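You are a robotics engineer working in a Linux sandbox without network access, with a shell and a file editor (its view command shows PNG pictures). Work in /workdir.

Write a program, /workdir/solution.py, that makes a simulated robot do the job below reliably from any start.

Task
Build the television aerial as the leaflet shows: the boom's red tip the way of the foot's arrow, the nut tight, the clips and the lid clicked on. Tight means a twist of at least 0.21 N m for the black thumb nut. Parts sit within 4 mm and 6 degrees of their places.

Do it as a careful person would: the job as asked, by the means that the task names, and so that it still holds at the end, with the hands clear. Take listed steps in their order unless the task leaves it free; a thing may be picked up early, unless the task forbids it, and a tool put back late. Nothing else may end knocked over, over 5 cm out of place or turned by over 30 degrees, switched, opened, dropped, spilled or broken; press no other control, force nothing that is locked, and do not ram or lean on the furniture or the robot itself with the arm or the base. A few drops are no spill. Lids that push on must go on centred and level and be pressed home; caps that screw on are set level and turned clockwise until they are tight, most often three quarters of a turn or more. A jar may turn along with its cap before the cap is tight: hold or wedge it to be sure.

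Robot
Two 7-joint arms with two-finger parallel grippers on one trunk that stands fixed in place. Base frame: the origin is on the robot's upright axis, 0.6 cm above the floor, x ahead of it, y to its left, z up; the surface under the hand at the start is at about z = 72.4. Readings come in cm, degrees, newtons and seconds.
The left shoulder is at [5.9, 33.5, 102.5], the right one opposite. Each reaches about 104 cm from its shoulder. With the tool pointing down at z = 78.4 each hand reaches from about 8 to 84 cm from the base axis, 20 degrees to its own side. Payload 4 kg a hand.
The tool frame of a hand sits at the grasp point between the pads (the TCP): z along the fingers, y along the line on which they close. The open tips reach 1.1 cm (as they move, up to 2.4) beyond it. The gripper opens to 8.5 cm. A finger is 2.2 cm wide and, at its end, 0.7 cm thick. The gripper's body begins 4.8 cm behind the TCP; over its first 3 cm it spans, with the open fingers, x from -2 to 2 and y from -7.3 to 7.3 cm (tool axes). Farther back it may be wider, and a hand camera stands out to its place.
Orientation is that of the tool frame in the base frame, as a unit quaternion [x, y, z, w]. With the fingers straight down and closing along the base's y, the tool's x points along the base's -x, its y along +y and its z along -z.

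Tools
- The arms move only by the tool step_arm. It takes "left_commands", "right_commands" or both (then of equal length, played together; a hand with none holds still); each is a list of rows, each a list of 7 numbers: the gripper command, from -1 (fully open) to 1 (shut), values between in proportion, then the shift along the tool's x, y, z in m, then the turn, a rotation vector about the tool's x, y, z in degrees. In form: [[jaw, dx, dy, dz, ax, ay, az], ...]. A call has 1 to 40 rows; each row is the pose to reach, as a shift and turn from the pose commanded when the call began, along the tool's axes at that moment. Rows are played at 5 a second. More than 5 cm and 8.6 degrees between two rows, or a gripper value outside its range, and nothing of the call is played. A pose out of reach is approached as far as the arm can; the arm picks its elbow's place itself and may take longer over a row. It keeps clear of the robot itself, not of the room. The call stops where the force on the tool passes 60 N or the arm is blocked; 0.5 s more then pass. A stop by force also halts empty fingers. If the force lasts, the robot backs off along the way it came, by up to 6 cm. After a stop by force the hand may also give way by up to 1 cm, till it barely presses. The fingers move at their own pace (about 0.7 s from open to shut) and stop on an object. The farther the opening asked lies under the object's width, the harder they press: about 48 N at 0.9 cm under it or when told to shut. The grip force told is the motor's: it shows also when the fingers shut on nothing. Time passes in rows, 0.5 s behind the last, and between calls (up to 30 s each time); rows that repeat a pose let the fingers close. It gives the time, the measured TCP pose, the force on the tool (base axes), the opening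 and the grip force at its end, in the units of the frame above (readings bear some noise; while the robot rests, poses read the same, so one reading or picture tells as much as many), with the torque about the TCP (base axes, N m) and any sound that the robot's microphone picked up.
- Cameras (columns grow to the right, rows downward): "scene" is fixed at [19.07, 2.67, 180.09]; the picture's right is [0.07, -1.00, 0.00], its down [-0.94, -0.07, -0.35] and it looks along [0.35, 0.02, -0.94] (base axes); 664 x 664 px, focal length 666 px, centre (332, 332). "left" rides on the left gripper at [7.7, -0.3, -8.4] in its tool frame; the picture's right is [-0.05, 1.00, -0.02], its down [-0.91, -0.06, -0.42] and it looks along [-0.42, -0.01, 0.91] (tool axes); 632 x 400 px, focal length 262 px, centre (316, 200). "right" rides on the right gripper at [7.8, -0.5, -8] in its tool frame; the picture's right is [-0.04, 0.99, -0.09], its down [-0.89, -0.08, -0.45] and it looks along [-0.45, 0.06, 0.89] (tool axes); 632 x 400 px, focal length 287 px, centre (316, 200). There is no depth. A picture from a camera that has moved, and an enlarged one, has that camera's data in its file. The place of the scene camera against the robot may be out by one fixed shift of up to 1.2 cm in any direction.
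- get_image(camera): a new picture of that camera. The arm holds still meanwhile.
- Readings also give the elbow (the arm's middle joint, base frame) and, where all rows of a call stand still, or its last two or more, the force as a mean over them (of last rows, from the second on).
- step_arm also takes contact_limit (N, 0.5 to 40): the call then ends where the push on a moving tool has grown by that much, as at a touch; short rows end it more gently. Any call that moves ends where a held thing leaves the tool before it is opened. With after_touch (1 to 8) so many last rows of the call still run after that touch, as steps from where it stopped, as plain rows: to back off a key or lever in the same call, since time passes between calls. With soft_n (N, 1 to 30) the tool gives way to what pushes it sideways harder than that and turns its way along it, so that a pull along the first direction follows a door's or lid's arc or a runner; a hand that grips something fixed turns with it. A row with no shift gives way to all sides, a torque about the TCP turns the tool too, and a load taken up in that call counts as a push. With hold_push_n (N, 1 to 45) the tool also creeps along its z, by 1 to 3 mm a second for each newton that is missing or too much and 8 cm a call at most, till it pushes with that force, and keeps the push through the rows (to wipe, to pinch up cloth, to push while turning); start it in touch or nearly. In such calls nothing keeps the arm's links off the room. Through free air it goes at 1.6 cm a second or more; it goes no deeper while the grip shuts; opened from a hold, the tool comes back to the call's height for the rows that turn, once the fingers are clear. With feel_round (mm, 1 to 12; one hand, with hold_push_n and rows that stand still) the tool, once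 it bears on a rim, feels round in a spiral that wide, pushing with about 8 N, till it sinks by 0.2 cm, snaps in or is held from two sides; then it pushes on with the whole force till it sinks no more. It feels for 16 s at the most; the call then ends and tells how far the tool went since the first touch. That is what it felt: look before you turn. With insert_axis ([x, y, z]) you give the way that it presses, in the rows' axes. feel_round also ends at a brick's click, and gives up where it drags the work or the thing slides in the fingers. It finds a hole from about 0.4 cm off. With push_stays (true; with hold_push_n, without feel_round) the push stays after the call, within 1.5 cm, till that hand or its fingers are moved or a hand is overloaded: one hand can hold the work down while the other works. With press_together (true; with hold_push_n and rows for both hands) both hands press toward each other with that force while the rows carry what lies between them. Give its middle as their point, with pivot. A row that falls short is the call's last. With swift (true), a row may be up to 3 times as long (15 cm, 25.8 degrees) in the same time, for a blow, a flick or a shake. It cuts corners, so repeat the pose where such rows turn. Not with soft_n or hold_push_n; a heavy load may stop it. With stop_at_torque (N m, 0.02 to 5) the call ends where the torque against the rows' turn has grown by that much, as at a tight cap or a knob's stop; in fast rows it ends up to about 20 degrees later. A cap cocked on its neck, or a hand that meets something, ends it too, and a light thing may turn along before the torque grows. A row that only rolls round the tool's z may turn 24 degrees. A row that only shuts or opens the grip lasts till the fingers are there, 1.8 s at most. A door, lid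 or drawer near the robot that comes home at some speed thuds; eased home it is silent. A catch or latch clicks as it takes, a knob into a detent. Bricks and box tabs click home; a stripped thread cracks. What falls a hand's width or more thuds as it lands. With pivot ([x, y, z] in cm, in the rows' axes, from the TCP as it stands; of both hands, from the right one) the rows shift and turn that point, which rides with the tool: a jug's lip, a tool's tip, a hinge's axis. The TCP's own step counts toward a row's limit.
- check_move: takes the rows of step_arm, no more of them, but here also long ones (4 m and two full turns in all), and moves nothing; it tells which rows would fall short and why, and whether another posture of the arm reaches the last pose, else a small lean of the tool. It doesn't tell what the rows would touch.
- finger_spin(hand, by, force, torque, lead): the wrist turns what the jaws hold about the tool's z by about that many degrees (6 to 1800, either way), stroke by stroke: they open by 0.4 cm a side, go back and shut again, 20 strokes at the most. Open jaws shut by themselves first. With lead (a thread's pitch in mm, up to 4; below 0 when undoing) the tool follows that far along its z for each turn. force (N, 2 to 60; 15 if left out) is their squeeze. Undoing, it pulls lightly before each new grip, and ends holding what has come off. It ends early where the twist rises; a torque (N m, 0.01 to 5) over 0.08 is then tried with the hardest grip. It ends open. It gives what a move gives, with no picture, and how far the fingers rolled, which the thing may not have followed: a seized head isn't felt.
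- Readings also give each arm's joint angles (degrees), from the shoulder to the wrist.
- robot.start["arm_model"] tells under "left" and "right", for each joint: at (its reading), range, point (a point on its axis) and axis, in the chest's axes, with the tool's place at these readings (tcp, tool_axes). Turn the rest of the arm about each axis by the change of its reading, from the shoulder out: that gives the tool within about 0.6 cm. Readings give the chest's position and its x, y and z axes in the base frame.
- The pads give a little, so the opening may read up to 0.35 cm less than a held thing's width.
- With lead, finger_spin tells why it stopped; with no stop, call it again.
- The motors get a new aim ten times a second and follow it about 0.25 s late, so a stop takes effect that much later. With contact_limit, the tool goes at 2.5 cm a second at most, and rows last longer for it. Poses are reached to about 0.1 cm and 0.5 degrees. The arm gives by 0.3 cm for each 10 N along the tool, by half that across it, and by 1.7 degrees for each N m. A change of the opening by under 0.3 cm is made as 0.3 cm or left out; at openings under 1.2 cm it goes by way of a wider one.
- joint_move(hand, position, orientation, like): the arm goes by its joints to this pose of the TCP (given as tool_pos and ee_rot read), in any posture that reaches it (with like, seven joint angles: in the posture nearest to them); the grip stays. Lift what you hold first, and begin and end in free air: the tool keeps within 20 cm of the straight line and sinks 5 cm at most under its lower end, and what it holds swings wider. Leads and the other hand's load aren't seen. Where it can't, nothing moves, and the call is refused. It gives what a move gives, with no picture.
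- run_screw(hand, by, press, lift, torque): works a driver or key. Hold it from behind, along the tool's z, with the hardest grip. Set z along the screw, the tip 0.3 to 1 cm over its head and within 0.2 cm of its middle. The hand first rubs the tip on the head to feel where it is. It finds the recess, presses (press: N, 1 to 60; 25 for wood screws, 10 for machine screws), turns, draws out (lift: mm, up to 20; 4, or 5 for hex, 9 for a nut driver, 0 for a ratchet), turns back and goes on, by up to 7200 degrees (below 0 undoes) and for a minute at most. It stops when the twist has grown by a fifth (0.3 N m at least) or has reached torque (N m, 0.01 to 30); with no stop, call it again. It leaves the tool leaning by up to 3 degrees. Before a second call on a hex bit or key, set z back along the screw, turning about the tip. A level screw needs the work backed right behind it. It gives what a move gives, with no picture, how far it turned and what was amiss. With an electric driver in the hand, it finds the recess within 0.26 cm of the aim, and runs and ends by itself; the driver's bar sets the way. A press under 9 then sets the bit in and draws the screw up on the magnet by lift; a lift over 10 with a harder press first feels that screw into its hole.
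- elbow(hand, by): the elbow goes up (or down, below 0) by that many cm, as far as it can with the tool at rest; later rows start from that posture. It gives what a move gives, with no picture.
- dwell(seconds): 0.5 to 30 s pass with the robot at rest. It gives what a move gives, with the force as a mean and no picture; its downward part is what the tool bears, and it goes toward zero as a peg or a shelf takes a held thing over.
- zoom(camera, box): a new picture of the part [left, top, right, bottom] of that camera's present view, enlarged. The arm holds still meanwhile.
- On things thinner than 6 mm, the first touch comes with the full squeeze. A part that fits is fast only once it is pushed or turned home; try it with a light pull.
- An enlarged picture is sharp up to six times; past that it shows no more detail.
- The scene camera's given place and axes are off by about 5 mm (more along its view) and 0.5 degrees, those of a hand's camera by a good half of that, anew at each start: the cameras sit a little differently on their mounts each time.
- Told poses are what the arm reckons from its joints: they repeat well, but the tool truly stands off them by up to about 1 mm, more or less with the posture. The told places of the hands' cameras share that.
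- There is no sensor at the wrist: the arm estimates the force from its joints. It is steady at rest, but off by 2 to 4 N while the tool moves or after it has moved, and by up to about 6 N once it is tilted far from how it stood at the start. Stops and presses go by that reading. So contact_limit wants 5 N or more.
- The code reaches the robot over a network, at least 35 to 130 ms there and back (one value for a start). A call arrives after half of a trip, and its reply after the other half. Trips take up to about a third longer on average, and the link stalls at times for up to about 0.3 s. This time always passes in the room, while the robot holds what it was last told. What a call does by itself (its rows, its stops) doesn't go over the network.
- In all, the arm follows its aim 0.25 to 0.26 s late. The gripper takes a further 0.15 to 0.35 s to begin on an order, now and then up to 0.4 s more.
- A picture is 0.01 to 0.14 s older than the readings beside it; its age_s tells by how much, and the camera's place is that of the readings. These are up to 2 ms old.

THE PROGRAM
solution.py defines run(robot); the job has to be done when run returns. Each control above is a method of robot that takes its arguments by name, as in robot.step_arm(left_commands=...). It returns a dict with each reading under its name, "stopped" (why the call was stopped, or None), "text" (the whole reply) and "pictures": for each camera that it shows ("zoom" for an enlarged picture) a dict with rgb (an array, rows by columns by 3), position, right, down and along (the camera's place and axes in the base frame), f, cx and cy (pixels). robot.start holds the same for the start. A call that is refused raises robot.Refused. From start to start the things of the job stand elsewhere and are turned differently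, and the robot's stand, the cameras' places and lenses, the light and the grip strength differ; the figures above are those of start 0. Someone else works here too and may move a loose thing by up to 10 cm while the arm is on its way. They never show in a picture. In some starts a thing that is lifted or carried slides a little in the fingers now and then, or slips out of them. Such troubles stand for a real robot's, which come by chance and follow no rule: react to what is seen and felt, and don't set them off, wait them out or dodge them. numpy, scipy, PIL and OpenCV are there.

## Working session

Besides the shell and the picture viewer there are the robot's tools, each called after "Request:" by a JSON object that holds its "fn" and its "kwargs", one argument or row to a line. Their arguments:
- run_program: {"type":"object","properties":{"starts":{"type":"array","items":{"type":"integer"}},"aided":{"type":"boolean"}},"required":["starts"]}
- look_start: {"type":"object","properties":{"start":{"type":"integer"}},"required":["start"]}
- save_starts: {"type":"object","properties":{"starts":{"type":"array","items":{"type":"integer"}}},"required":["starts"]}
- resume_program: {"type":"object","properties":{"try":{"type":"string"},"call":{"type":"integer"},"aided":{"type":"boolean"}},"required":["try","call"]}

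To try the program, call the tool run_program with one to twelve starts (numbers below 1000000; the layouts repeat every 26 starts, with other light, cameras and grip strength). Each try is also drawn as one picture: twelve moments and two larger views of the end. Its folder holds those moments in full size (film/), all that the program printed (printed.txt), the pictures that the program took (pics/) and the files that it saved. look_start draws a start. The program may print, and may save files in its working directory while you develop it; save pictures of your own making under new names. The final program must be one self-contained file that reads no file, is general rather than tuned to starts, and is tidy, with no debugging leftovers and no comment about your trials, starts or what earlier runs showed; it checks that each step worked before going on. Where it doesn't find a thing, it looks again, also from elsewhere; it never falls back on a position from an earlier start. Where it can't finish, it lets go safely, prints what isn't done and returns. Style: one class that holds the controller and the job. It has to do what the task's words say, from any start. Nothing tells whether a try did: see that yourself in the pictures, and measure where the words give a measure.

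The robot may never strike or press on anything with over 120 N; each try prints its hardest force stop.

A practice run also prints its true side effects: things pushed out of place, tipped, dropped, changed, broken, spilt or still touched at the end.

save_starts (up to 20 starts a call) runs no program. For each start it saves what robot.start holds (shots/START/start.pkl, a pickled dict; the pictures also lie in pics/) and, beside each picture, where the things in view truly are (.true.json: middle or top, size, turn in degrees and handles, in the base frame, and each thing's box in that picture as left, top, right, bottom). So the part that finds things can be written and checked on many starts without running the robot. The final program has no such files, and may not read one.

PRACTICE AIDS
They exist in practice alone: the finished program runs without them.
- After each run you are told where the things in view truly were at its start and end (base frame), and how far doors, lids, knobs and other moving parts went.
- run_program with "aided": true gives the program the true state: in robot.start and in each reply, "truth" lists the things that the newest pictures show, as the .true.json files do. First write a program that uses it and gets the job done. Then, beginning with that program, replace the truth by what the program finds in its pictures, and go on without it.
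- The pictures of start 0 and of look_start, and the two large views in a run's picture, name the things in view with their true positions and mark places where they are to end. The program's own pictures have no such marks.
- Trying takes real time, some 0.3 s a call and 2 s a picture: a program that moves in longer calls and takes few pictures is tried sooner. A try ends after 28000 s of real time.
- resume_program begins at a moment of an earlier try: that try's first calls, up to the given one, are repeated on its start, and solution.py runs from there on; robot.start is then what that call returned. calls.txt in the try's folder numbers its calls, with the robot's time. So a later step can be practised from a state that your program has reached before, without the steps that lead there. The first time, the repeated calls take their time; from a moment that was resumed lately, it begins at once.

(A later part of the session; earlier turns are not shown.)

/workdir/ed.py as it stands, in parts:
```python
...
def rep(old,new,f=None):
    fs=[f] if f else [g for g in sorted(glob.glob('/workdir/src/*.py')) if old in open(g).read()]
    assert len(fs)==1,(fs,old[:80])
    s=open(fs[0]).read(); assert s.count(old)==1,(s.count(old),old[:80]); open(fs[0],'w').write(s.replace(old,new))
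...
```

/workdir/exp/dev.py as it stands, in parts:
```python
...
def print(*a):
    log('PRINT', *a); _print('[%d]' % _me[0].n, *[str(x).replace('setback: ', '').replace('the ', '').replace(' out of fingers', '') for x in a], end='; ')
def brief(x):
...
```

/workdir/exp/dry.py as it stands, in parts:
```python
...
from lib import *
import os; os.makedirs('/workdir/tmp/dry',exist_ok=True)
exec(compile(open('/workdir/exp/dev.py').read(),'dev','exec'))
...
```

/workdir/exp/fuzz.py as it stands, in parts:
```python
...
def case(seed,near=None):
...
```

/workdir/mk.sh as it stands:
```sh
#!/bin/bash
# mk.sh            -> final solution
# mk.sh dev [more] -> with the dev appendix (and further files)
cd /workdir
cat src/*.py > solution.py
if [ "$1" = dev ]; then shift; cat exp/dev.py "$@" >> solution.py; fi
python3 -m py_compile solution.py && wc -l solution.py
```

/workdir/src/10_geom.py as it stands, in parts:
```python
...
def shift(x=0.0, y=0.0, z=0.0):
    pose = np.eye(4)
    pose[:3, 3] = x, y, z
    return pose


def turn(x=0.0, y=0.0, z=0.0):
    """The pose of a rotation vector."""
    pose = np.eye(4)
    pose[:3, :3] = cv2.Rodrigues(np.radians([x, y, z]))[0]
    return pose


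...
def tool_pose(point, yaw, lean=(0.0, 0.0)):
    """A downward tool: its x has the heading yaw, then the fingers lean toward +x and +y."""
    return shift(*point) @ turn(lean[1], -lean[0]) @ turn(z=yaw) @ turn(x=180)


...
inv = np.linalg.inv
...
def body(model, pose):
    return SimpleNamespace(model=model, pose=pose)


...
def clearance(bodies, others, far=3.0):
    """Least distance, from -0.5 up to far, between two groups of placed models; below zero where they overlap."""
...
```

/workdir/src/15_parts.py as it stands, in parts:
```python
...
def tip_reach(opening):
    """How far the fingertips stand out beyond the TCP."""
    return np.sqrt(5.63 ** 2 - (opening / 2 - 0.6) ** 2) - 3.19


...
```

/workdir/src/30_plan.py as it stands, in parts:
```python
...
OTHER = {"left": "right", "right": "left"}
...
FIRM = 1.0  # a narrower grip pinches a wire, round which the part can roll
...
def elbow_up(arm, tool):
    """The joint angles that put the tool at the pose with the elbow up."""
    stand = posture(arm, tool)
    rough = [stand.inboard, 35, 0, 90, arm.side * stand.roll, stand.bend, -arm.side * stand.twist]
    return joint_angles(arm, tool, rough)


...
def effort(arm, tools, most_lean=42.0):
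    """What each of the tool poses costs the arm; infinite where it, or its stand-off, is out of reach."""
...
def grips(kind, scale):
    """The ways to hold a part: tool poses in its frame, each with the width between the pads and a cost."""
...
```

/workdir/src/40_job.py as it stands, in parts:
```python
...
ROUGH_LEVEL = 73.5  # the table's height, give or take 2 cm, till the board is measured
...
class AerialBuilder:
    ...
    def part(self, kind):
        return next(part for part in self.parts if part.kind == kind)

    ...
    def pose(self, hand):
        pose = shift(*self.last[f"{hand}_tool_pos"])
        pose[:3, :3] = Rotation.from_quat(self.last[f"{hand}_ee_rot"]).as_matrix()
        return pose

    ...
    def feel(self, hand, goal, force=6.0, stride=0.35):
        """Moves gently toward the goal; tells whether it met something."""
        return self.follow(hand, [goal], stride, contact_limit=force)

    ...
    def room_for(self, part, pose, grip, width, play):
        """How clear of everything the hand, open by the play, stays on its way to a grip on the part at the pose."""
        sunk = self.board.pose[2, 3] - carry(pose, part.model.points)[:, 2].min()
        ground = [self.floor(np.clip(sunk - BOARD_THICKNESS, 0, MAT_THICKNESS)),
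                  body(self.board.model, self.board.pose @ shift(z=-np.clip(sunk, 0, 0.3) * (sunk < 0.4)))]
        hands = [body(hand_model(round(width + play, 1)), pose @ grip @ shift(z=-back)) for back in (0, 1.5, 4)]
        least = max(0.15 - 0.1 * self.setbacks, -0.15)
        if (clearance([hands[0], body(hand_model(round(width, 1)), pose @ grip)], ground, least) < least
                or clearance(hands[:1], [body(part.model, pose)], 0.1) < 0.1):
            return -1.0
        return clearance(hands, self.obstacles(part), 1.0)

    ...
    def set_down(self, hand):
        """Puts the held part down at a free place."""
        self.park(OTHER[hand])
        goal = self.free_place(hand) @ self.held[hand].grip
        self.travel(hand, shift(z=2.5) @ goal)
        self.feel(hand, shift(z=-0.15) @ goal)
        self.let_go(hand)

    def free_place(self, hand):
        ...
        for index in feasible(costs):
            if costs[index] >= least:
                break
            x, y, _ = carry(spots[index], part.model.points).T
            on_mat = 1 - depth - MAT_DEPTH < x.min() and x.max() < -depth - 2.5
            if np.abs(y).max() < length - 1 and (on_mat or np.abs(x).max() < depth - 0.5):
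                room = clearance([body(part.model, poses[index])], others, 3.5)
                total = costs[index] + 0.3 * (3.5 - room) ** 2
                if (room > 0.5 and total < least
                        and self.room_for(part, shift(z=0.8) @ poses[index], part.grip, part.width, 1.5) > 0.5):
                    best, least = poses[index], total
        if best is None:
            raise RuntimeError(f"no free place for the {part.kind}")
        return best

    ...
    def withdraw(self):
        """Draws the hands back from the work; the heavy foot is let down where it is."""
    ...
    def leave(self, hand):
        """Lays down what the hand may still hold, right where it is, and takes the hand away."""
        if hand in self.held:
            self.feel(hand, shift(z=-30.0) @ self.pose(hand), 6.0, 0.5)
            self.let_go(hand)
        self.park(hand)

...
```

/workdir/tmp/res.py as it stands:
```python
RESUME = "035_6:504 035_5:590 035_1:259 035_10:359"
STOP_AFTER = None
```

```bash
cd /workdir && cat > tmp/e.py <<'EOF'
import sys; sys.path.insert(0,'/workdir')
from ed import *
rep("""                or clearance(hands[:1], [body(part.model, pose)], 0.1) < 0.1):""",
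    """                or not self.held and clearance(hands[:1], [body(part.model, pose)], 0.1) < 0.1):""")
rep("""                if (room > 0.5 and total < least
                        and self.room_for(part, shift(z=0.8) @ poses[index], part.grip, part.width, 1.5) > 0.5):
""","""                hovering = shift(z=0.8 + 0.3 * self.setbacks) @ poses[index]
                if room > 0.5 and total < least and self.room_for(part, hovering, part.grip, part.width, 1.5) > 0.5:
""")
rep("""            self.feel(hand, shift(z=-30.0) @ self.pose(hand), 6.0, 0.5)
""","""            self.feel(hand, shift(z=ROUGH_LEVEL - self.pose(hand)[2, 3]) @ self.pose(hand), 6.0, 0.5)
""")
EOF
python3 tmp/e.py && ./mk.sh && cd exp && cat lib.py | head -30 && cat dry.py && cat fuzz.py
```

```text
1838 solution.py
import glob,time
from data import *
for f in sorted(glob.glob('/workdir/src/*.py')): exec(compile(open(f).read(),f,'exec'))
np.set_printoptions(precision=2,suppress=True,linewidth=170)
def cam_of(p):
    T=np.eye(4); T[:3,:3]=Rotation.from_matrix(np.c_[p['right'],p['down'],p['along']]).as_matrix(); T[:3,3]=p['position']; return T
def tool_of(p):
    T=np.eye(4); T[:3,3],T[:3,:3]=p['pose']; return T
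def view_of(p,C=np.eye(4),screen=True):
    v=make_view(p,p['hand'],cam_of(p)@C,[body(hand_model(round(p['width'],1),False),tool_of(p))] if screen else []); v.rgb=p['rgb']; return v
def draw(v,items,k=1,crop=None):
    im=cv2.resize(v.rgb if hasattr(v,'rgb') else np.clip(np.exp(v.tone)-25,0,255).astype('u1'),None,fx=k,fy=k,interpolation=cv2.INTER_CUBIC); A=[]
    for m,T in items:
        P=outline(m,T,v)[0]
        for u in (project(v,P)+.5)*k-.5: cv2.circle(im,(int(u[0]*16),int(u[1]*16)),16,(255,0,255),-1,cv2.LINE_AA,4); A.append(u)
    if crop and A:
        c=(np.min(A,0)+np.max(A,0))/2; x=int(np.clip(c[0]-crop[0]/2,0,max(0,im.shape[1]-crop[0]))); y=int(np.clip(c[1]-crop[1]/2,0,max(0,im.shape[0]-crop[1]))); im=im[y:y+crop[1],x:x+crop[0]]
    return im
def calib(d,h):
    ps=[p for p in d['pics'] if p['tag']=='fingers' and p['hand']==h]
    pairs=[(pad_model(p['width']),view_of(p,screen=False)) for p in ps]
    T=tool_of(ps[1]); r=fit(pairs,T,.3,.3,pivot=carry(inv(T),pairs[0][1].eye))
    cam=pairs[1][1].camera
    return inv(cam)@T@inv(r.pose)@cam,r,pairs
def upgrade(*things):
    for t in things:
        for m in (getattr(t,'model',None),getattr(t,'floor',None)):
            if m is not None and not hasattr(m,'low'): m.low,m.high=m.points.min(0),m.points.max(0); m.middle=(m.low+m.high)/2
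_up=upgrade
def upgrade(*things):
"""dry run of the planner on a fake robot"""
from lib import *
import os; os.makedirs('/workdir/tmp/dry',exist_ok=True)
exec(compile(open('/workdir/exp/dev.py').read(),'dev','exec'))
class Fake:
    class Refused(Exception): pass
    def __init__(s,last): s.start=dict(last); s.l=s.start; s.t=0
    def step_arm(s,left_commands=None,right_commands=None,**k):
        h='left' if left_commands else 'right'; rows=np.array(left_commands or right_commands); b=s.b
        prev=np.eye(4)
        for r in rows:
            P=shift(*r[1:4]*100)@turn(*r[4:]); a=turn_of(inv(prev)@P)
            assert apart(P,prev)<=5 and np.linalg.norm(a)<=(24 if np.abs(a[:2]).max()<1e-4 else 8.6),(apart(P,prev),a)
            prev=P
            st=posture(b.arms[h],b.pose(h)@P)
            if abs(st.twist)>172 or st.reach>73 or st.reach<25 or st.bend>116: log('LIMIT',st); s.lim=getattr(s,'lim',0)+1
        assert len(rows)<=40
        P=b.pose(h)@P; l=dict(b.last); l[h+'_tool_pos']=list(P[:3,3]); l[h+'_ee_rot']=list(Rotation.from_matrix(P[:3,:3]).as_quat())
        w=(1-rows[-1,0])/2*8.5; l[h+'_width']=round(max(w,b.held[h].width if h in b.held else getattr(b,'gw',0)),2)
        l[h+'_joint angles']=list(joint_angles(b.arms[h],P,l[h+'_joint angles']))
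        s.t+=len(rows)/5+.7; l.update(time=s.t,text='',stopped=None); return l
    def joint_move(s,hand,position,orientation,like):
        l=dict(s.b.last); s.t+=.8+np.abs(np.subtract(like,l[hand+'_joint angles'])).max()/20
        assert np.abs(like).max()<175 and 2<like[3]<145 and abs(like[5])<117,like
        l.update({hand+'_tool_pos':position,hand+'_ee_rot':orientation,hand+'_joint angles':like},time=s.t,text='',stopped=None); return l
    def finger_spin(s,**k): s.t+=100; return dict(s.b.last,stopped='torque asked for')
    def dwell(s,seconds): s.t+=seconds; return dict(s.b.last)
class Dry(Dev):
    def close_views(s,*a,**k): return []
    def refit(s,*a,**k): return 1.0
    def inspect(s,h,p): s.jaws(h,WIDE_OPEN)
    def refit_held(s,*a,**k): return True
    def refit_aerial(s,*a,**k): return True
    def checkpoint(s,t): pass
    def close_on(s,h,t,i,*a):
        s.gw=grips(t.kind,s.scale).widths[i]
        try: return super().close_on(h,t,i,*a)
        finally: s.gw=0
    def bear_on(s,*a,**k): s.clicks+=1
def setup(s):
    os.makedirs(f'/workdir/tmp/dry/{s}',exist_ok=True); os.chdir(f'/workdir/tmp/dry/{s}'); _log.clear(); _me.clear()
    st=pickle.load(open(f'/workdir/tmp/st{s}.pkl','rb')); r=Fake(st['last']); b=Dry(r); r.b=b
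    vars(b).update({k:v for k,v in st.items() if k in('board','site','scale','room')}); b.truth=None; b.skip=3
    b.parts=[SimpleNamespace(**vars(t),known=True,doubted=False,clicks=np.inf,presses=0) for t in st['things']]
    b.board.model=make_model([box(*b.board.half+.3,(-BOARD_THICKNESS,0))],pitch=1.0)
    upgrade(b.board,b.room,*b.parts); rescale(b); return r,b
for s in map(int,sys.argv[1:] if __name__=='__main__' else []):
    r,b=setup(s)
    t=time.time()
    try: b.build()
    except Exception: _print(traceback.format_exc()[-900:])
    _print(s,'stage',b.stage,'calls',b.n,'t %.0f cpu %.0f'%(r.t,time.time()-t),'lim',getattr(r,'lim',0),flush=True)
"""planner fuzz: a part is dropped somewhere on its way. fuzz.py from to [near]"""
from dry import *
from builtins import print
import dry, lib
SETS=list(range(100,126))
def case(seed,near=None):
    g=np.random.default_rng(seed); s=SETS[g.integers(len(SETS))]; r,b=setup(s); k=int(g.choice([0,1,1,2,2,3,4,4,5,5,6,7,8,9,10,11])); k=int(os.environ.get("K",k))
    os.makedirs(f'/workdir/tmp/dry/f{seed%2}',exist_ok=True); os.chdir(f'/workdir/tmp/dry/f{seed%2}')
    b.scale=float(g.choice([.925,.925,1.09,b.scale]))
    for q in b.parts: q.model=part_model(q.kind,b.scale)
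    foot=b.part('foot'); foot.pose=b.site; foot.built=True
    for st in STEPS[:k]:
        p=next(p for p in b.parts if p.kind==st.kind and not p.built); p.pose=b.seat_of(st); p.built=True
    st=STEPS[k]; p=next(p for p in b.parts if p.kind==st.kind and not p.built); seat=b.seat_of(st); start=p.pose
    b.parts=[q for q in b.parts if q is p or q.built or q.kind!=p.kind and clearance([q],[b.building_room(8)])>0]
    u=g.random(); near=g.random()<.5 if near is None else near
    for _ in range(999):
        ways=resting_ways(p.kind,True); w=int(os.environ.get("W",g.integers(len(ways)))); R=turn(z=g.uniform(0,360) if p.kind!='boom' else 90+g.normal()*15)@ways[w][0]
        uu=1 if near else g.random()
        c=start[:3,3]*(1-uu)+seat[:3,3]*uu+g.normal(size=3)*3; P=shift(*c)@R@shift(*-p.model.middle); pts=carry(P,p.model.points)
        z=max(ground_level(b.board,q) for q in pts); onfoot=(np.abs(carry(inv(b.site),c)[:2])<np.array([8.4,5.4])*b.scale).all()
        if onfoot: z=b.site[2,3]+1.2*b.scale
        p.pose=shift(z=z-pts[:,2].min())@P
        if clearance([p],b.obstacles(p))>-.05: break
    return r,b,p,st,f'{seed} set{s} s{b.scale} {brief(st)} way{w} at {carry(inv(b.site),c)[:2].round(1)} yaw {wrap(heading(R[:3,1])-90):.0f} foot{int(onfoot)}'
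if __name__=='__main__':
    out=[]; lib.print=out.append
    for seed in (range(int(sys.argv[1]),int(sys.argv[2]),2) if sys.argv[1]!='-' else map(int,sys.argv[2:])):
        r,b,p,st,d=case(seed); out.clear(); b.skip=0; t=time.time(); lib.TRIES=4
        ok=b.persist(b.install,st)
        print('OK  ' if ok else 'FAIL',d,'cpu %.0f'%(time.time()-t),'lim',getattr(r,'lim',0),len(out),list(dict.fromkeys(o[9:] for o in out)),flush=True)
```

```bash
cd /workdir/exp && cat > held.py <<'EOF'
"""can a held part, slid in the fingers, always be set down?  held.py from to"""
from fuzz import *
out=[]; lib.print=out.append
for seed in range(int(sys.argv[1]),int(sys.argv[2]),2):
    r,b,p,st,d=case(seed,False); g=np.random.default_rng(seed+5); W=grips(p.kind,b.scale); t=time.time()
    ok=None
    for i in g.permutation(len(W.poses))[:3000]:
        hand=['left','right'][g.integers(2)]
        if effort(b.arms[hand],p.pose@W.poses[i],62)<np.inf and b.room_for(p,p.pose,W.poses[i],W.widths[i],1.5)>.1: ok=i; break
    if ok is None: continue
    tip=shift(z=tip_reach(W.widths[i])-.6); k=g.choice([.1,1])
    p.grip=W.poses[i]@tip@turn(y=k*g.normal()*(3 if p.kind=='boom' else 10),x=k*g.normal()*10*(W.widths[i]<FIRM))@inv(tip)@shift(k*g.normal()*.2,0,k*g.normal()*.2); p.width=W.widths[i]
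    T=shift(z=5)@p.pose@W.poses[i]; p.pose=T@inv(p.grip); b.held[hand]=p; b.opening[hand]=0.
    b.last.update({hand+'_tool_pos':list(T[:3,3]),hand+'_ee_rot':list(Rotation.from_matrix(T[:3,:3]).as_quat()),hand+'_width':p.width,hand+'_joint angles':list(elbow_up(b.arms[hand],T))})
    O=tool_pose((40,42,103) if hand=='right' else (62,-29,104),0); h=OTHER[hand]
    b.last.update({h+'_tool_pos':list(O[:3,3]),h+'_ee_rot':list(Rotation.from_matrix(O[:3,:3]).as_quat()),h+'_joint angles':list(elbow_up(b.arms[h],O))})
    errs=[]
    for n in range(7):
        b.setbacks=min(n,5)
        try:
            if n: b.withdraw()
            b.set_down(hand); break
        except (RuntimeError,AssertionError) as e: errs.append(str(e)[:40])
    print('FAIL' if b.held else 'ok' if not errs else 'late',d,'w%.1f'%p.width,brief(T),len(errs),set(errs),'cpu %.0f'%(time.time()-t),flush=True)
EOF
export OMP_NUM_THREADS=1; (timeout 540 python3 held.py 0 600 > ../tmp/d0.txt 2>&1 &  timeout 540 python3 held.py 1 600 > ../tmp/d1.txt 2>&1; wait); cat ../tmp/d0.txt ../tmp/d1.txt | cut -d' ' -f1 | sort | uniq -c; grep -hv "^ok" ../tmp/d0.txt ../tmp/d1.txt | head -30 | cut -c1-230
```

```text
     16 late
    522 ok
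late 64 set113 s1.056 orange@17.6 way2 at [ 2.  -5.2] yaw 16 foot1 w0.8 T(48.51 2.30 81.21 y-64 l-33,-37) 1 {'no free place for the orange'} cpu 2
late 166 set124 s0.925 blue@-3.4 way0 at [-6.9 -0.3] yaw 83 foot1 w0.7 T(35.59 -1.65 81.56 y173 l-6,-54) 1 {'no free place for the blue'} cpu 2
late 206 set113 s1.09 yellow@8.8 way2 at [-0.4 -5.5] yaw -47 foot1 w0.8 T(49.92 4.48 81.12 y46 l-27,11) 1 {'no free place for the yellow'} cpu 2
late 320 set107 s0.925 yellow@8.8 way2 at [-14.5 -21.3] yaw -129 foot0 w0.7 T(61.20 -11.65 82.28 y141 l-0,-0) 1 {'no free place for the yellow'} cpu 3
late 394 set107 s1.09 yellow@4.4 way0 at [-10.7  -6.3] yaw -104 foot0 w0.8 T(50.08 -7.42 83.17 y-27 l-39,-42) 1 {'no free place for the yellow'} cpu 2
late 400 set120 s0.925 dipole@-12.8 way2 at [ 21.8 -15.7] yaw 137 foot0 w0.6 T(54.98 29.14 82.19 y-141 l-17,45) 2 {'no free place for the dipole'} cpu 2
late 412 set122 s1.09 blue@-3.4 way1 at [-8.3 -1.1] yaw 94 foot1 w0.8 T(44.90 -3.65 81.95 y1 l-35,-11) 1 {'no free place for the blue'} cpu 2
late 480 set120 s0.925 blue@-3.4 way1 at [-4.7 -2.4] yaw -9 foot1 w0.7 T(43.03 4.37 80.66 y83 l-19,-9) 1 {'no free place for the blue'} cpu 3
late 482 set100 s0.925 blue@-3.4 way0 at [ 32.1 -24.2] yaw -52 foot0 w0.7 T(61.70 38.38 81.83 y38 l22,-29) 2 {'no free place for the blue'} cpu 4
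late 596 set119 s1.09 blue@-7.6 way0 at [-19.4  -4.3] yaw 138 foot0 w0.8 T(45.29 -21.53 81.00 y-134 l10,23) 1 {'no free way for the right hand'} cpu 1
late 91 set119 s0.925 dipole@-12.8 way3 at [-4. -4.] yaw 105 foot1 w2.8 T(52.20 0.50 80.34 y15 l-19,-5) 1 {'no free place for the dipole'} cpu 2
late 97 set103 s0.925 blue@-7.6 way1 at [-34. -24.] yaw -8 foot0 w0.7 T(61.27 -31.56 81.05 y78 l13,-26) 1 {'no free place for the blue'} cpu 2
late 155 set103 s0.951 dipole@-12.8 way3 at [ 27.8 -12.7] yaw -128 foot0 w2.9 T(42.24 34.19 80.80 y142 l16,-12) 1 {'no free place for the dipole'} cpu 2
late 163 set111 s0.925 yellow@4.4 way0 at [-20.8 -14.3] yaw -73 foot0 w0.7 T(57.19 -15.57 81.98 y11 l3,-55) 1 {'no free place for the yellow'} cpu 3
late 183 set125 s0.958 orange@17.6 way2 at [ 1.6 -4.2] yaw 29 foot1 w0.7 T(49.26 2.72 80.95 y-56 l-32,-33) 1 {'no free place for the orange'} cpu 3
late 327 set110 s1.09 blue@-7.6 way0 at [-6.4 -1.9] yaw 51 foot1 w0.8 T(43.98 -5.23 83.50 y-45 l-44,-33) 1 {'no free place for the blue'} cpu 2
```

```bash
cd /workdir && printf 'RESUME = "040_93:285"\nSTOP_AFTER = 99\n' > tmp/res.py && ./mk.sh dev tmp/res.py && sed -n '284,287p' runs/040_start93/calls.txt | cut -c1-120
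```

```text
1981 solution.py
284 636.4 s zoom
285 647.2 s joint_move
286 650.6 s joint_move
287 652.6 s step_arm
```

```bash
cd /workdir && grep -h "REFUSED" runs/040_start*/log.txt | cut -c1-200
```

```text
 599 1179.6       REFUSED joint_move it found no way there; nothing moved
 399  858.7       REFUSED joint_move it found no way there; nothing moved
 455  886.3       REFUSED joint_move it found no way there; nothing moved
 362  718.6       REFUSED joint_move it found no way there; nothing moved
 410  848.8       REFUSED joint_move it found no way there; nothing moved
 485  984.7       REFUSED joint_move it found no way there; nothing moved
 243  545.6       REFUSED joint_move it found no way there; nothing moved
 244  563.9       REFUSED joint_move it found no way there; nothing moved
```

Request:
{"fn": "resume_program", "kwargs": {
  "try": "040_start93",
  "call": 284
}}

```text
start 93: the program ran to its end; ended at 1338 s after 424 calls; force stops 0; side effects: none; picture: runs/041_start93/film.png
truly, at the start (base frame, cm): aerial foot middle [67.9, 16.5, 78.3], turned 78.0 degrees; aerial boom middle [50.9, 9.0, 75.4], turned 94.0 degrees; green balun board middle [55.1, 35.7, 75.2], turned 142.0 degrees; black thumb nut middle [74.5, -25.3, 75.3], turned -40.0 degrees; long reflector rod middle [58.9, 53.1, 74.9], turned 94.0 degrees; folded dipole loop middle [60.8, 40.9, 76.0], turned -140.0 degrees; grey dipole lid middle [57.5, 6.3, 75.1], turned -26.0 degrees; blue director rod middle [58.7, -16.9, 75.9], turned -105.0 degrees; blue director rod middle [72.1, -21.8, 75.9], turned -92.0 degrees; yellow director rod middle [65.5, -31.0, 74.5], turned 106.0 degrees; yellow director rod middle [55.4, -12.1, 75.9], turned 96.0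 degrees; orange director rod middle [54.6, -22.8, 75.9], turned -88.0 degrees; orange director rod middle [74.6, -12.2, 75.2], turned 41.0 degrees; green work board middle [62.1, 12.2, 74.1], turned -86.0 degrees; aerial leaflet middle [89.9, 16.5, 87.0], turned -88.0 degrees
truly, at the end (base frame, cm): aerial foot middle [36.4, 3.7, 77.5], turned 95.0 degrees; aerial boom middle [36.4, 3.9, 79.8], turned 95.0 degrees; black thumb nut middle [36.4, 3.7, 81.1], turned -10.0 degrees; long reflector rod middle [37.9, -13.7, 80.8], turned 94.0 degrees; folded dipole loop middle [37.5, -8.3, 80.9], turned -86.0 degrees; grey dipole lid middle [37.5, -8.3, 82.7], turned -87.0 degrees; blue director rod middle [37.0, -3.5, 80.8], turned -85.0 degrees; blue director rod middle [36.7, 0.5, 80.8], turned -85.0 degrees; yellow director rod middle [35.7, 11.9, 80.8], turned -84.0 degrees; yellow director rod middle [36.1, 7.8, 80.8], turned 95.0 degrees; orange director rod middle [35.4, 16.0, 80.8], turned -84.0 degrees; orange director rod middle [35.1, 20.2, 80.8], turned -85.0 degrees; red valve middle [55.6, 59.9, 77.8], turned -106.0 degrees; tall glass valve middle [61.7, 60.3, 79.5], turned -116.0 degrees; black metal valve middle [55.2, 65.8, 77.6], turned -46.0 degrees; gold valve middle [54.8, 71.7, 77.8], turned -76.0 degrees
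[486] yellow slipped; [548] yellow slipped; [707] aerial is built; end: stage 15 calls 709 t 1338.4 cpu 35 MB 240
```

```bash
cd /workdir && cp -r src tmp/src_v9 && ./mk.sh dev
```

```text
1979 solution.py
```

Request:
{"fn": "run_program", "kwargs": {
  "starts": [200,201,202,203,204,205,206,207,208]
}}

```text
start 200: the program ran to its end; ended at 1365 s after 638 calls; force stops 0; side effects: none; picture: runs/042_start200/film.png
truly, at the start (base frame, cm): aerial foot middle [71.4, 6.8, 76.7], turned -86.0 degrees; aerial boom middle [52.5, -1.5, 73.8], turned 86.0 degrees; green balun board middle [58.1, 14.3, 73.6], turned -23.0 degrees; black thumb nut middle [57.8, -17.5, 73.7], turned -5.0 degrees; long reflector rod middle [65.4, 33.7, 74.3], turned -103.0 degrees; folded dipole loop middle [65.4, 29.3, 74.4], turned -100.0 degrees; grey dipole lid middle [68.8, 19.4, 73.5], turned 83.0 degrees; blue director rod middle [54.4, -28.8, 74.3], turned -33.0 degrees; blue director rod middle [65.3, -37.8, 74.3], turned -71.0 degrees; yellow director rod middle [72.6, -30.0, 73.6], turned 43.0 degrees; yellow director rod middle [45.8, -19.3, 73.4], turned 168.0 degrees; orange director rod middle [43.1, -42.5, 72.8], turned 19.0 degrees; orange director rod middle [73.3, -44.6, 72.8], turned -54.0 degrees; green work board middle [63.2, -1.4, 72.5], turned -95.0 degrees; red valve middle [63.7, 46.8, 76.2], turned -115.0 degrees; tall glass valve middle [69.8, 46.3, 77.8], turned -125.0 degrees
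truly, at the end (base frame, cm): aerial foot middle [36.2, 3.5, 75.9], turned 85.0 degrees; aerial boom middle [36.2, 3.7, 78.1], turned 86.0 degrees; black thumb nut middle [36.2, 3.5, 79.5], turned -137.0 degrees; long reflector rod middle [35.1, -13.8, 79.1], turned -94.0 degrees; folded dipole loop middle [35.4, -8.5, 79.2], turned -93.0 degrees; grey dipole lid middle [35.4, -8.5, 81.0], turned 87.0 degrees; blue director rod middle [35.7, -3.7, 79.1], turned -94.0 degrees; blue director rod middle [36.0, 0.2, 79.1], turned -94.0 degrees; yellow director rod middle [36.7, 11.6, 79.1], turned -93.0 degrees; yellow director rod middle [36.4, 7.5, 79.1], turned -93.0 degrees; orange director rod middle [37.0, 15.7, 79.1], turned -93.0 degrees; orange director rod middle [37.2, 19.8, 79.1], turned -93.0 degrees; red valve middle [63.7, 46.8, 76.2], turned -115.0 degrees; tall glass valve middle [69.8, 46.3, 77.8], turned -125.0 degrees; green work board middle [63.2, -1.4, 72.5], turned -94.0 degrees; aerial leaflet middle [89.8, -4.2, 84.6], turned -97.0 degrees
[402] no room for fingers at yellow; [540] no way to grip orange; [589] no room for fingers at orange; [636] aerial is built; end: stage 15 calls 638 t 1365.3 cpu 106 MB 387

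start 201: the program ran to its end; ended at 1372 s after 700 calls; force stops 0; side effects: none; picture: runs/042_start201/film.png
truly, at the start (base frame, cm): aerial foot middle [74.0, 14.4, 76.7], turned -149.0 degrees; aerial boom middle [59.2, 13.5, 73.7], turned 98.0 degrees; green balun board middle [63.4, 32.7, 73.5], turned -127.0 degrees; black thumb nut middle [66.3, -4.6, 73.7], turned 91.0 degrees; long reflector rod middle [77.3, 55.3, 73.6], turned -73.0 degrees; folded dipole loop middle [68.4, 46.3, 74.4], turned 109.0 degrees; grey dipole lid middle [72.5, 38.8, 73.4], turned 44.0 degrees; blue director rod middle [66.9, -12.8, 74.2], turned 94.0 degrees; blue director rod middle [77.7, -21.1, 73.6], turned -105.0 degrees; yellow director rod middle [67.0, -27.6, 73.0], turned -59.0 degrees; yellow director rod middle [63.7, -9.4, 74.2], turned -73.0 degrees; orange director rod middle [66.0, -21.3, 74.2], turned -82.0 degrees; orange director rod middle [84.2, -15.2, 73.6], turned -87.0 degrees; green work board middle [69.9, 15.6, 72.4], turned -85.0 degrees
truly, at the end (base frame, cm): aerial foot middle [44.1, 3.1, 75.9], turned 95.0 degrees; aerial boom middle [44.1, 3.3, 78.2], turned 95.0 degrees; black thumb nut middle [44.1, 3.1, 79.6], turned 24.0 degrees; long reflector rod middle [45.7, -14.5, 79.2], turned 95.0 degrees; folded dipole loop middle [45.2, -9.1, 79.4], turned 95.0 degrees; grey dipole lid middle [45.2, -9.1, 81.2], turned -85.0 degrees; blue director rod middle [44.8, -4.1, 79.2], turned 96.0 degrees; blue director rod middle [44.4, -0.2, 79.2], turned -85.0 degrees; yellow director rod middle [43.4, 11.4, 79.2], turned -86.0 degrees; yellow director rod middle [43.7, 7.2, 79.2], turned -84.0 degrees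; orange director rod middle [43.0, 15.6, 79.2], turned -84.0 degrees; orange director rod middle [42.6, 19.7, 79.2], turned -85.0 degrees; red valve middle [62.0, 63.1, 76.2], turned -105.0 degrees; tall glass valve middle [68.1, 63.7, 77.9], turned -115.0 degrees; black metal valve middle [61.5, 69.0, 76.0], turned -45.0 degrees
[272] balun slipped; [319] lid slipped; [345] no way to grip lid; [698] aerial is built; end: stage 15 calls 700 t 1372.4 cpu 89 MB 394

start 202: the program ran to its end; ended at 1172 s after 605 calls; force stops 0; side effects: none; picture: runs/042_start202/film.png
truly, at the start (base frame, cm): aerial foot middle [70.4, 12.5, 76.9], turned 144.0 degrees; aerial boom middle [53.9, 8.8, 73.9], turned 95.0 degrees; green balun board middle [57.6, 31.4, 73.7], turned -14.0 degrees; black thumb nut middle [62.4, -8.5, 73.8], turned -154.0 degrees; long reflector rod middle [61.4, 49.2, 74.4], turned 104.0 degrees; folded dipole loop middle [59.8, 41.4, 74.6], turned 82.0 degrees; grey dipole lid middle [67.4, 32.8, 73.6], turned 118.0 degrees; blue director rod middle [45.1, -12.4, 72.9], turned 20.0 degrees; blue director rod middle [81.5, -27.8, 73.7], turned -38.0 degrees; yellow director rod middle [73.2, -30.4, 73.7], turned -85.0 degrees; yellow director rod middle [53.1, -34.2, 72.9], turned 84.0 degrees; orange director rod middle [58.3, -14.5, 73.7], turned 156.0 degrees; orange director rod middle [76.5, -21.8, 74.4], turned -79.0 degrees; green work board middle [65.0, 10.1, 72.6], turned -85.0 degrees; red valve middle [57.2, 57.9, 76.3], turned -105.0 degrees
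truly, at the end (base frame, cm): aerial foot middle [38.1, 1.9, 76.1], turned 95.0 degrees; aerial boom middle [38.1, 2.2, 78.4], turned 95.0 degrees; black thumb nut middle [38.1, 1.9, 79.8], turned 63.0 degrees; long reflector rod middle [39.6, -16.1, 79.5], turned 95.0 degrees; folded dipole loop middle [39.2, -10.5, 79.6], turned 95.0 degrees; grey dipole lid middle [39.2, -10.5, 81.5], turned 95.0 degrees; blue director rod middle [38.7, -5.5, 79.5], turned -85.0 degrees; blue director rod middle [38.4, -1.4, 79.5], turned -85.0 degrees; yellow director rod middle [37.4, 10.4, 79.5], turned -85.0 degrees; yellow director rod middle [37.8, 6.1, 79.5], turned -85.0 degrees; orange director rod middle [37.0, 14.7, 79.5], turned -85.0 degrees; orange director rod middle [36.7, 18.9, 79.5], turned -84.0 degrees; red valve middle [57.2, 57.9, 76.3], turned -105.0 degrees; tall glass valve middle [63.3, 58.4, 78.0], turned -115.0 degrees; black metal valve middle [56.7, 63.9, 76.1], turned -45.0 degrees
[603] aerial is built; end: stage 15 calls 605 t 1171.9 cpu 58 MB 317

start 203: the program ran to its end; ended at 1433 s after 792 calls; force stops 0; side effects: none; picture: runs/042_start203/film.png
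truly, at the start (base frame, cm): aerial foot middle [70.8, 10.3, 77.4], turned -55.0 degrees; aerial boom middle [55.9, 10.6, 74.1], turned 94.0 degrees; green balun board middle [60.4, 33.9, 73.9], turned -145.0 degrees; black thumb nut middle [60.8, 22.9, 74.0], turned 132.0 degrees; long reflector rod middle [68.4, 51.4, 74.7], turned -85.0 degrees; folded dipole loop middle [64.1, 43.8, 74.8], turned 95.0 degrees; grey dipole lid middle [67.8, 37.1, 73.8], turned -178.0 degrees; blue director rod middle [61.0, -16.1, 74.7], turned -79.0 degrees; blue director rod middle [86.3, -27.8, 73.2], turned -69.0 degrees; yellow director rod middle [80.2, -13.3, 73.9], turned -98.0 degrees; yellow director rod middle [57.9, -27.3, 73.9], turned -115.0 degrees; orange director rod middle [63.4, -11.7, 74.7], turned 106.0 degrees; orange director rod middle [60.2, -3.7, 73.9], turned 4.0 degrees; red valve middle [59.2, 60.2, 76.6], turned -105.0 degrees; tall glass valve middle [65.6, 60.8, 78.3], turned -115.0 degrees; black metal valve middle [53.7, 66.3, 75.8], turned -42.0 degrees
truly, at the end (base frame, cm): aerial foot middle [40.7, 3.1, 76.7], turned 95.0 degrees; aerial boom middle [40.7, 3.3, 79.3], turned 95.0 degrees; black thumb nut middle [40.7, 3.1, 80.8], turned 93.0 degrees; long reflector rod middle [42.6, -16.9, 80.4], turned -85.0 degrees; folded dipole loop middle [42.0, -10.7, 80.6], turned 95.0 degrees; grey dipole lid middle [42.0, -10.7, 82.6], turned -85.0 degrees; blue director rod middle [41.5, -5.2, 80.4], turned -84.0 degrees; blue director rod middle [41.1, -0.6, 80.4], turned -84.0 degrees; yellow director rod middle [39.9, 12.5, 80.4], turned -84.0 degrees; yellow director rod middle [40.3, 7.7, 80.4], turned -84.0 degrees; orange director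 rod middle [39.5, 17.2, 80.4], turned 96.0 degrees; orange director rod middle [39.1, 21.9, 80.4], turned -84.0 degrees; red valve middle [59.2, 60.2, 76.6], turned -105.0 degrees; black metal valve middle [53.7, 66.3, 75.8], turned -42.0 degrees; tall glass valve middle [65.6, 60.8, 78.3], turned -115.0 degrees
[122] orange slipped; [343] lid slipped; [694] orange slipped; [722] orange slipped; [790] aerial is built; end: stage 15 calls 792 t 1432.8 cpu 107 MB 408

start 204: the program ran to its end; ended at 1162 s after 583 calls; force stops 0; side effects: none; picture: runs/042_start204/film.png
truly, at the start (base frame, cm): aerial foot middle [65.9, 7.8, 78.3], turned 102.0 degrees; aerial boom middle [52.8, 3.6, 75.3], turned 87.0 degrees; green balun board middle [59.8, 28.7, 75.1], turned -92.0 degrees; black thumb nut middle [59.8, -14.9, 75.2], turned -109.0 degrees; long reflector rod middle [63.9, 43.9, 75.1], turned -128.0 degrees; folded dipole loop middle [65.2, 36.0, 75.9], turned 71.0 degrees; grey dipole lid middle [75.0, 27.2, 75.0], turned -1.0 degrees; blue director rod middle [49.4, -23.1, 75.1], turned -109.0 degrees; blue director rod middle [70.5, -39.9, 74.5], turned -93.0 degrees; yellow director rod middle [67.9, -22.7, 75.8], turned -167.0 degrees; yellow director rod middle [52.2, -32.3, 75.8], turned 19.0 degrees; orange director rod middle [53.0, -37.5, 74.9], turned -97.0 degrees; orange director rod middle [76.4, -28.0, 75.1], turned 10.0 degrees; green work board middle [63.5, 3.3, 73.9], turned -93.0 degrees; red valve middle [62.6, 51.3, 77.8], turned -113.0 degrees; tall glass valve middle [75.0, 48.3, 78.9], turned -89.0 degrees
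truly, at the end (base frame, cm): aerial foot middle [36.8, 2.9, 77.6], turned 88.0 degrees; aerial boom middle [36.9, 3.2, 79.9], turned 87.0 degrees; black thumb nut middle [36.8, 2.9, 81.4], turned 125.0 degrees; long reflector rod middle [36.1, -15.4, 81.0], turned 87.0 degrees; folded dipole loop middle [36.3, -9.7, 81.1], turned 88.0 degrees; grey dipole lid middle [36.3, -9.7, 83.0], turned 88.0 degrees; blue director rod middle [36.5, -4.6, 81.0], turned -93.0 degrees; blue director rod middle [36.7, -0.4, 81.0], turned -93.0 degrees; yellow director rod middle [37.2, 11.7, 81.0], turned -92.0 degrees; yellow director rod middle [37.0, 7.3, 81.0], turned 87.0 degrees; orange director rod middle [37.4, 16.0, 81.0], turned -92.0 degrees; orange director rod middle [37.6, 20.4, 81.0], turned -92.0 degrees; red valve middle [62.6, 51.3, 77.8], turned -113.0 degrees; black metal valve middle [62.9, 57.4, 77.6], turned -53.0 degrees; white cartridge fuse middle [68.7, 50.4, 75.5], turned -40.0 degrees; tall glass valve middle [75.0, 48.3, 78.9], turned -89.0 degrees
[581] aerial is built; end: stage 15 calls 583 t 1162.0 cpu 68 MB 334

start 205: the program ran to its end; ended at 1185 s after 592 calls; force stops 0; side effects: none; picture: runs/042_start205/film.png
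truly, at the start (base frame, cm): aerial foot middle [64.5, 11.4, 78.6], turned -72.0 degrees; aerial boom middle [53.4, 6.1, 75.7], turned 95.0 degrees; green balun board middle [58.3, 27.2, 75.5], turned 39.0 degrees; black thumb nut middle [80.6, -21.3, 75.6], turned 116.0 degrees; long reflector rod middle [66.5, 49.6, 75.2], turned 93.0 degrees; folded dipole loop middle [60.8, 37.2, 76.3], turned -165.0 degrees; grey dipole lid middle [69.1, 43.5, 75.4], turned 164.0 degrees; blue director rod middle [61.1, -21.6, 76.2], turned -87.0 degrees; blue director rod middle [81.5, -33.0, 75.4], turned -85.0 degrees; yellow director rod middle [64.8, -31.8, 75.5], turned -80.0 degrees; yellow director rod middle [58.8, -27.3, 76.2], turned 109.0 degrees; orange director rod middle [40.1, -15.1, 74.7], turned 41.0 degrees; orange director rod middle [63.7, -7.9, 75.5], turned 43.0 degrees; green work board middle [64.4, 7.4, 74.4], turned -85.0 degrees; red valve middle [56.7, 55.0, 78.1], turned -105.0 degrees; tall glass valve middle [62.8, 55.5, 79.7], turned -115.0 degrees
truly, at the end (base frame, cm): aerial foot middle [37.5, 3.0, 77.9], turned 95.0 degrees; aerial boom middle [37.5, 3.4, 80.2], turned 96.0 degrees; black thumb nut middle [37.5, 3.0, 81.6], turned -177.0 degrees; long reflector rod middle [39.3, -14.6, 81.2], turned 96.0 degrees; folded dipole loop middle [38.8, -9.2, 81.3], turned -84.0 degrees; grey dipole lid middle [38.8, -9.2, 83.2], turned -84.0 degrees; blue director rod middle [38.3, -4.2, 81.2], turned -84.0 degrees; blue director rod middle [37.9, -0.2, 81.2], turned -84.0 degrees; yellow director rod middle [36.7, 11.5, 81.2], turned -84.0 degrees; yellow director rod middle [37.1, 7.3, 81.2], turned 96.0 degrees; orange director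 rod middle [35.9, 20.0, 81.2], turned -84.0 degrees; orange director rod middle [36.3, 15.8, 81.2], turned -83.0 degrees; red valve middle [56.7, 55.0, 78.1], turned -105.0 degrees; black metal valve middle [56.2, 60.9, 77.9], turned -45.0 degrees; tall glass valve middle [62.8, 55.5, 79.7], turned -115.0 degrees; bulbous glass valve middle [61.7, 67.3, 79.7], turned -60.0 degrees
[591] aerial is built; end: stage 15 calls 592 t 1185.1 cpu 62 MB 369

start 206: the program ran to its end; ended at 1137 s after 586 calls; force stops 0; side effects: none; picture: runs/042_start206/film.png
truly, at the start (base frame, cm): aerial foot middle [76.6, -6.4, 76.9], turned 78.0 degrees; aerial boom middle [57.6, 0.5, 73.8], turned -95.0 degrees; green balun board middle [67.7, 21.5, 73.7], turned -91.0 degrees; black thumb nut middle [64.0, 17.4, 73.8], turned -156.0 degrees; long reflector rod middle [73.0, 36.6, 74.4], turned -91.0 degrees; folded dipole loop middle [70.8, 30.5, 74.5], turned 88.0 degrees; grey dipole lid middle [75.1, 22.1, 73.6], turned -45.0 degrees; blue director rod middle [59.9, -29.7, 74.4], turned 87.0 degrees; blue director rod middle [76.3, -39.5, 73.7], turned -3.0 degrees; yellow director rod middle [64.2, -1.1, 73.7], turned -178.0 degrees; yellow director rod middle [52.8, -40.6, 73.0], turned -52.0 degrees; orange director rod middle [60.6, -21.0, 74.4], turned -78.0 degrees; orange director rod middle [67.6, -44.3, 72.9], turned 55.0 degrees; green work board middle [69.0, -0.2, 72.5], turned -95.0 degrees
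truly, at the end (base frame, cm): aerial foot middle [42.2, 3.4, 76.1], turned 85.0 degrees; aerial boom middle [42.2, 3.7, 78.5], turned 86.0 degrees; black thumb nut middle [42.2, 3.4, 79.9], turned 140.0 degrees; long reflector rod middle [40.8, -14.9, 79.6], turned -94.0 degrees; folded dipole loop middle [41.2, -9.2, 79.7], turned 85.0 degrees; grey dipole lid middle [41.2, -9.2, 81.6], turned -95.0 degrees; blue director rod middle [41.6, -4.1, 79.6], turned 85.0 degrees; blue director rod middle [41.9, 0.0, 79.6], turned -94.0 degrees; yellow director rod middle [42.5, 7.7, 79.6], turned -94.0 degrees; yellow director rod middle [42.9, 12.1, 79.6], turned -94.0 degrees; orange director rod middle [43.2, 16.4, 79.6], turned -95.0 degrees; orange director rod middle [43.6, 20.8, 79.6], turned -94.0 degrees; red valve middle [69.7, 47.9, 76.3], turned -115.0 degrees; black metal valve middle [70.2, 53.9, 76.1], turned -55.0 degrees; green work board middle [69.0, -0.2, 72.5], turned -95.0 degrees; tall glass valve middle [75.9, 47.4, 78.0], turned -125.0 degrees
[584] aerial is built; end: stage 15 calls 586 t 1137.2 cpu 62 MB 367

start 207: the program ran to its end; ended at 1192 s after 604 calls; force stops 0; side effects: none; picture: runs/042_start207/film.png
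truly, at the start (base frame, cm): aerial foot middle [70.6, 9.8, 77.4], turned 4.0 degrees; aerial boom middle [58.7, 6.5, 74.5], turned 89.0 degrees; green balun board middle [66.2, 28.0, 74.3], turned 65.0 degrees; black thumb nut middle [64.5, -4.2, 74.4], turned -98.0 degrees; long reflector rod middle [70.2, 45.3, 74.3], turned -58.0 degrees; folded dipole loop middle [69.3, 35.3, 75.1], turned -77.0 degrees; grey dipole lid middle [65.7, 21.1, 74.2], turned 159.0 degrees; blue director rod middle [46.7, -11.7, 73.5], turned 167.0 degrees; blue director rod middle [78.5, -36.5, 73.5], turned -93.0 degrees; yellow director rod middle [59.9, -18.9, 75.0], turned 96.0 degrees; yellow director rod middle [58.7, -29.4, 74.3], turned 166.0 degrees; orange director rod middle [74.5, -16.3, 75.0], turned 164.0 degrees; orange director rod middle [85.6, -23.2, 73.7], turned 12.0 degrees; green work board middle [69.5, 6.5, 73.1], turned -91.0 degrees
truly, at the end (base frame, cm): aerial foot middle [42.4, 3.5, 76.6], turned 89.0 degrees; aerial boom middle [42.4, 3.9, 78.9], turned 89.0 degrees; black thumb nut middle [42.4, 3.5, 80.3], turned -4.0 degrees; long reflector rod middle [42.2, -14.1, 79.9], turned 89.0 degrees; folded dipole loop middle [42.3, -8.6, 80.1], turned -91.0 degrees; grey dipole lid middle [42.3, -8.6, 81.9], turned 89.0 degrees; blue director rod middle [42.3, -3.7, 79.9], turned -91.0 degrees; blue director rod middle [42.4, 0.4, 79.9], turned -90.0 degrees; yellow director rod middle [42.5, 7.8, 79.9], turned 89.0 degrees; yellow director rod middle [42.6, 12.0, 79.9], turned -90.0 degrees; orange director rod middle [42.6, 16.2, 79.9], turned 89.0 degrees; orange director rod middle [42.7, 20.5, 79.9], turned -90.0 degrees; red valve middle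 [62.0, 55.6, 76.5], turned -140.0 degrees; black metal valve middle [67.4, 60.6, 76.9], turned -51.0 degrees; tall glass valve middle [73.7, 54.2, 78.8], turned -121.0 degrees
[506] no way to grip orange; [528] no room for fingers at orange; [602] aerial is built; end: stage 15 calls 604 t 1192.2 cpu 64 MB 350

start 208: the program ran to its end; ended at 1237 s after 650 calls; force stops 0; side effects: none; picture: runs/042_start208/film.png
truly, at the start (base frame, cm): aerial foot middle [69.3, 11.4, 77.3], turned 166.0 degrees; aerial boom middle [50.9, 8.5, 74.2], turned 90.0 degrees; green balun board middle [56.1, 34.4, 74.0], turned -158.0 degrees; black thumb nut middle [59.9, -6.9, 74.1], turned 111.0 degrees; long reflector rod middle [64.1, 48.0, 74.0], turned -89.0 degrees; folded dipole loop middle [55.8, -18.6, 74.9], turned -104.0 degrees; grey dipole lid middle [56.5, 20.9, 73.9], turned -98.0 degrees; blue director rod middle [61.7, 37.9, 74.7], turned -87.0 degrees; blue director rod middle [70.4, -33.5, 73.4], turned -98.0 degrees; yellow director rod middle [71.5, -14.3, 74.0], turned -11.0 degrees; yellow director rod middle [52.0, -27.3, 74.7], turned -80.0 degrees; orange director rod middle [34.9, -10.3, 73.2], turned 138.0 degrees; orange director rod middle [59.0, -33.9, 73.2], turned -82.0 degrees; green work board middle [61.7, 8.7, 72.8], turned -90.0 degrees; red valve middle [58.8, 56.9, 76.4], turned -110.0 degrees; tall glass valve middle [64.8, 56.9, 78.1], turned -120.0 degrees
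truly, at the end (base frame, cm): aerial foot middle [34.7, 3.0, 76.5], turned 90.0 degrees; aerial boom middle [34.7, 3.2, 79.0], turned 90.0 degrees; black thumb nut middle [34.7, 3.0, 80.4], turned -86.0 degrees; long reflector rod middle [34.8, -15.9, 80.0], turned 91.0 degrees; folded dipole loop middle [34.7, -10.1, 80.2], turned -89.0 degrees; grey dipole lid middle [34.7, -10.1, 82.1], turned -89.0 degrees; blue director rod middle [34.7, -0.5, 80.0], turned -90.0 degrees; blue director rod middle [34.7, -4.8, 80.0], turned -89.0 degrees; yellow director rod middle [34.6, 11.9, 80.0], turned -89.0 degrees; yellow director rod middle [34.6, 7.4, 80.0], turned -90.0 degrees; orange director rod middle [34.6, 16.4, 80.0], turned -90.0 degrees; orange director rod middle [34.6, 20.8, 80.0], turned -89.0 degrees; red valve middle [58.8, 56.9, 76.4], turned -110.0 degrees; tall glass valve middle [64.8, 56.9, 78.1], turned -120.0 degrees
[450] things next to yellow have been moved; [555] orange doesn't go into its seat; [648] aerial is built; end: stage 15 calls 650 t 1237.1 cpu 64 MB 403
```

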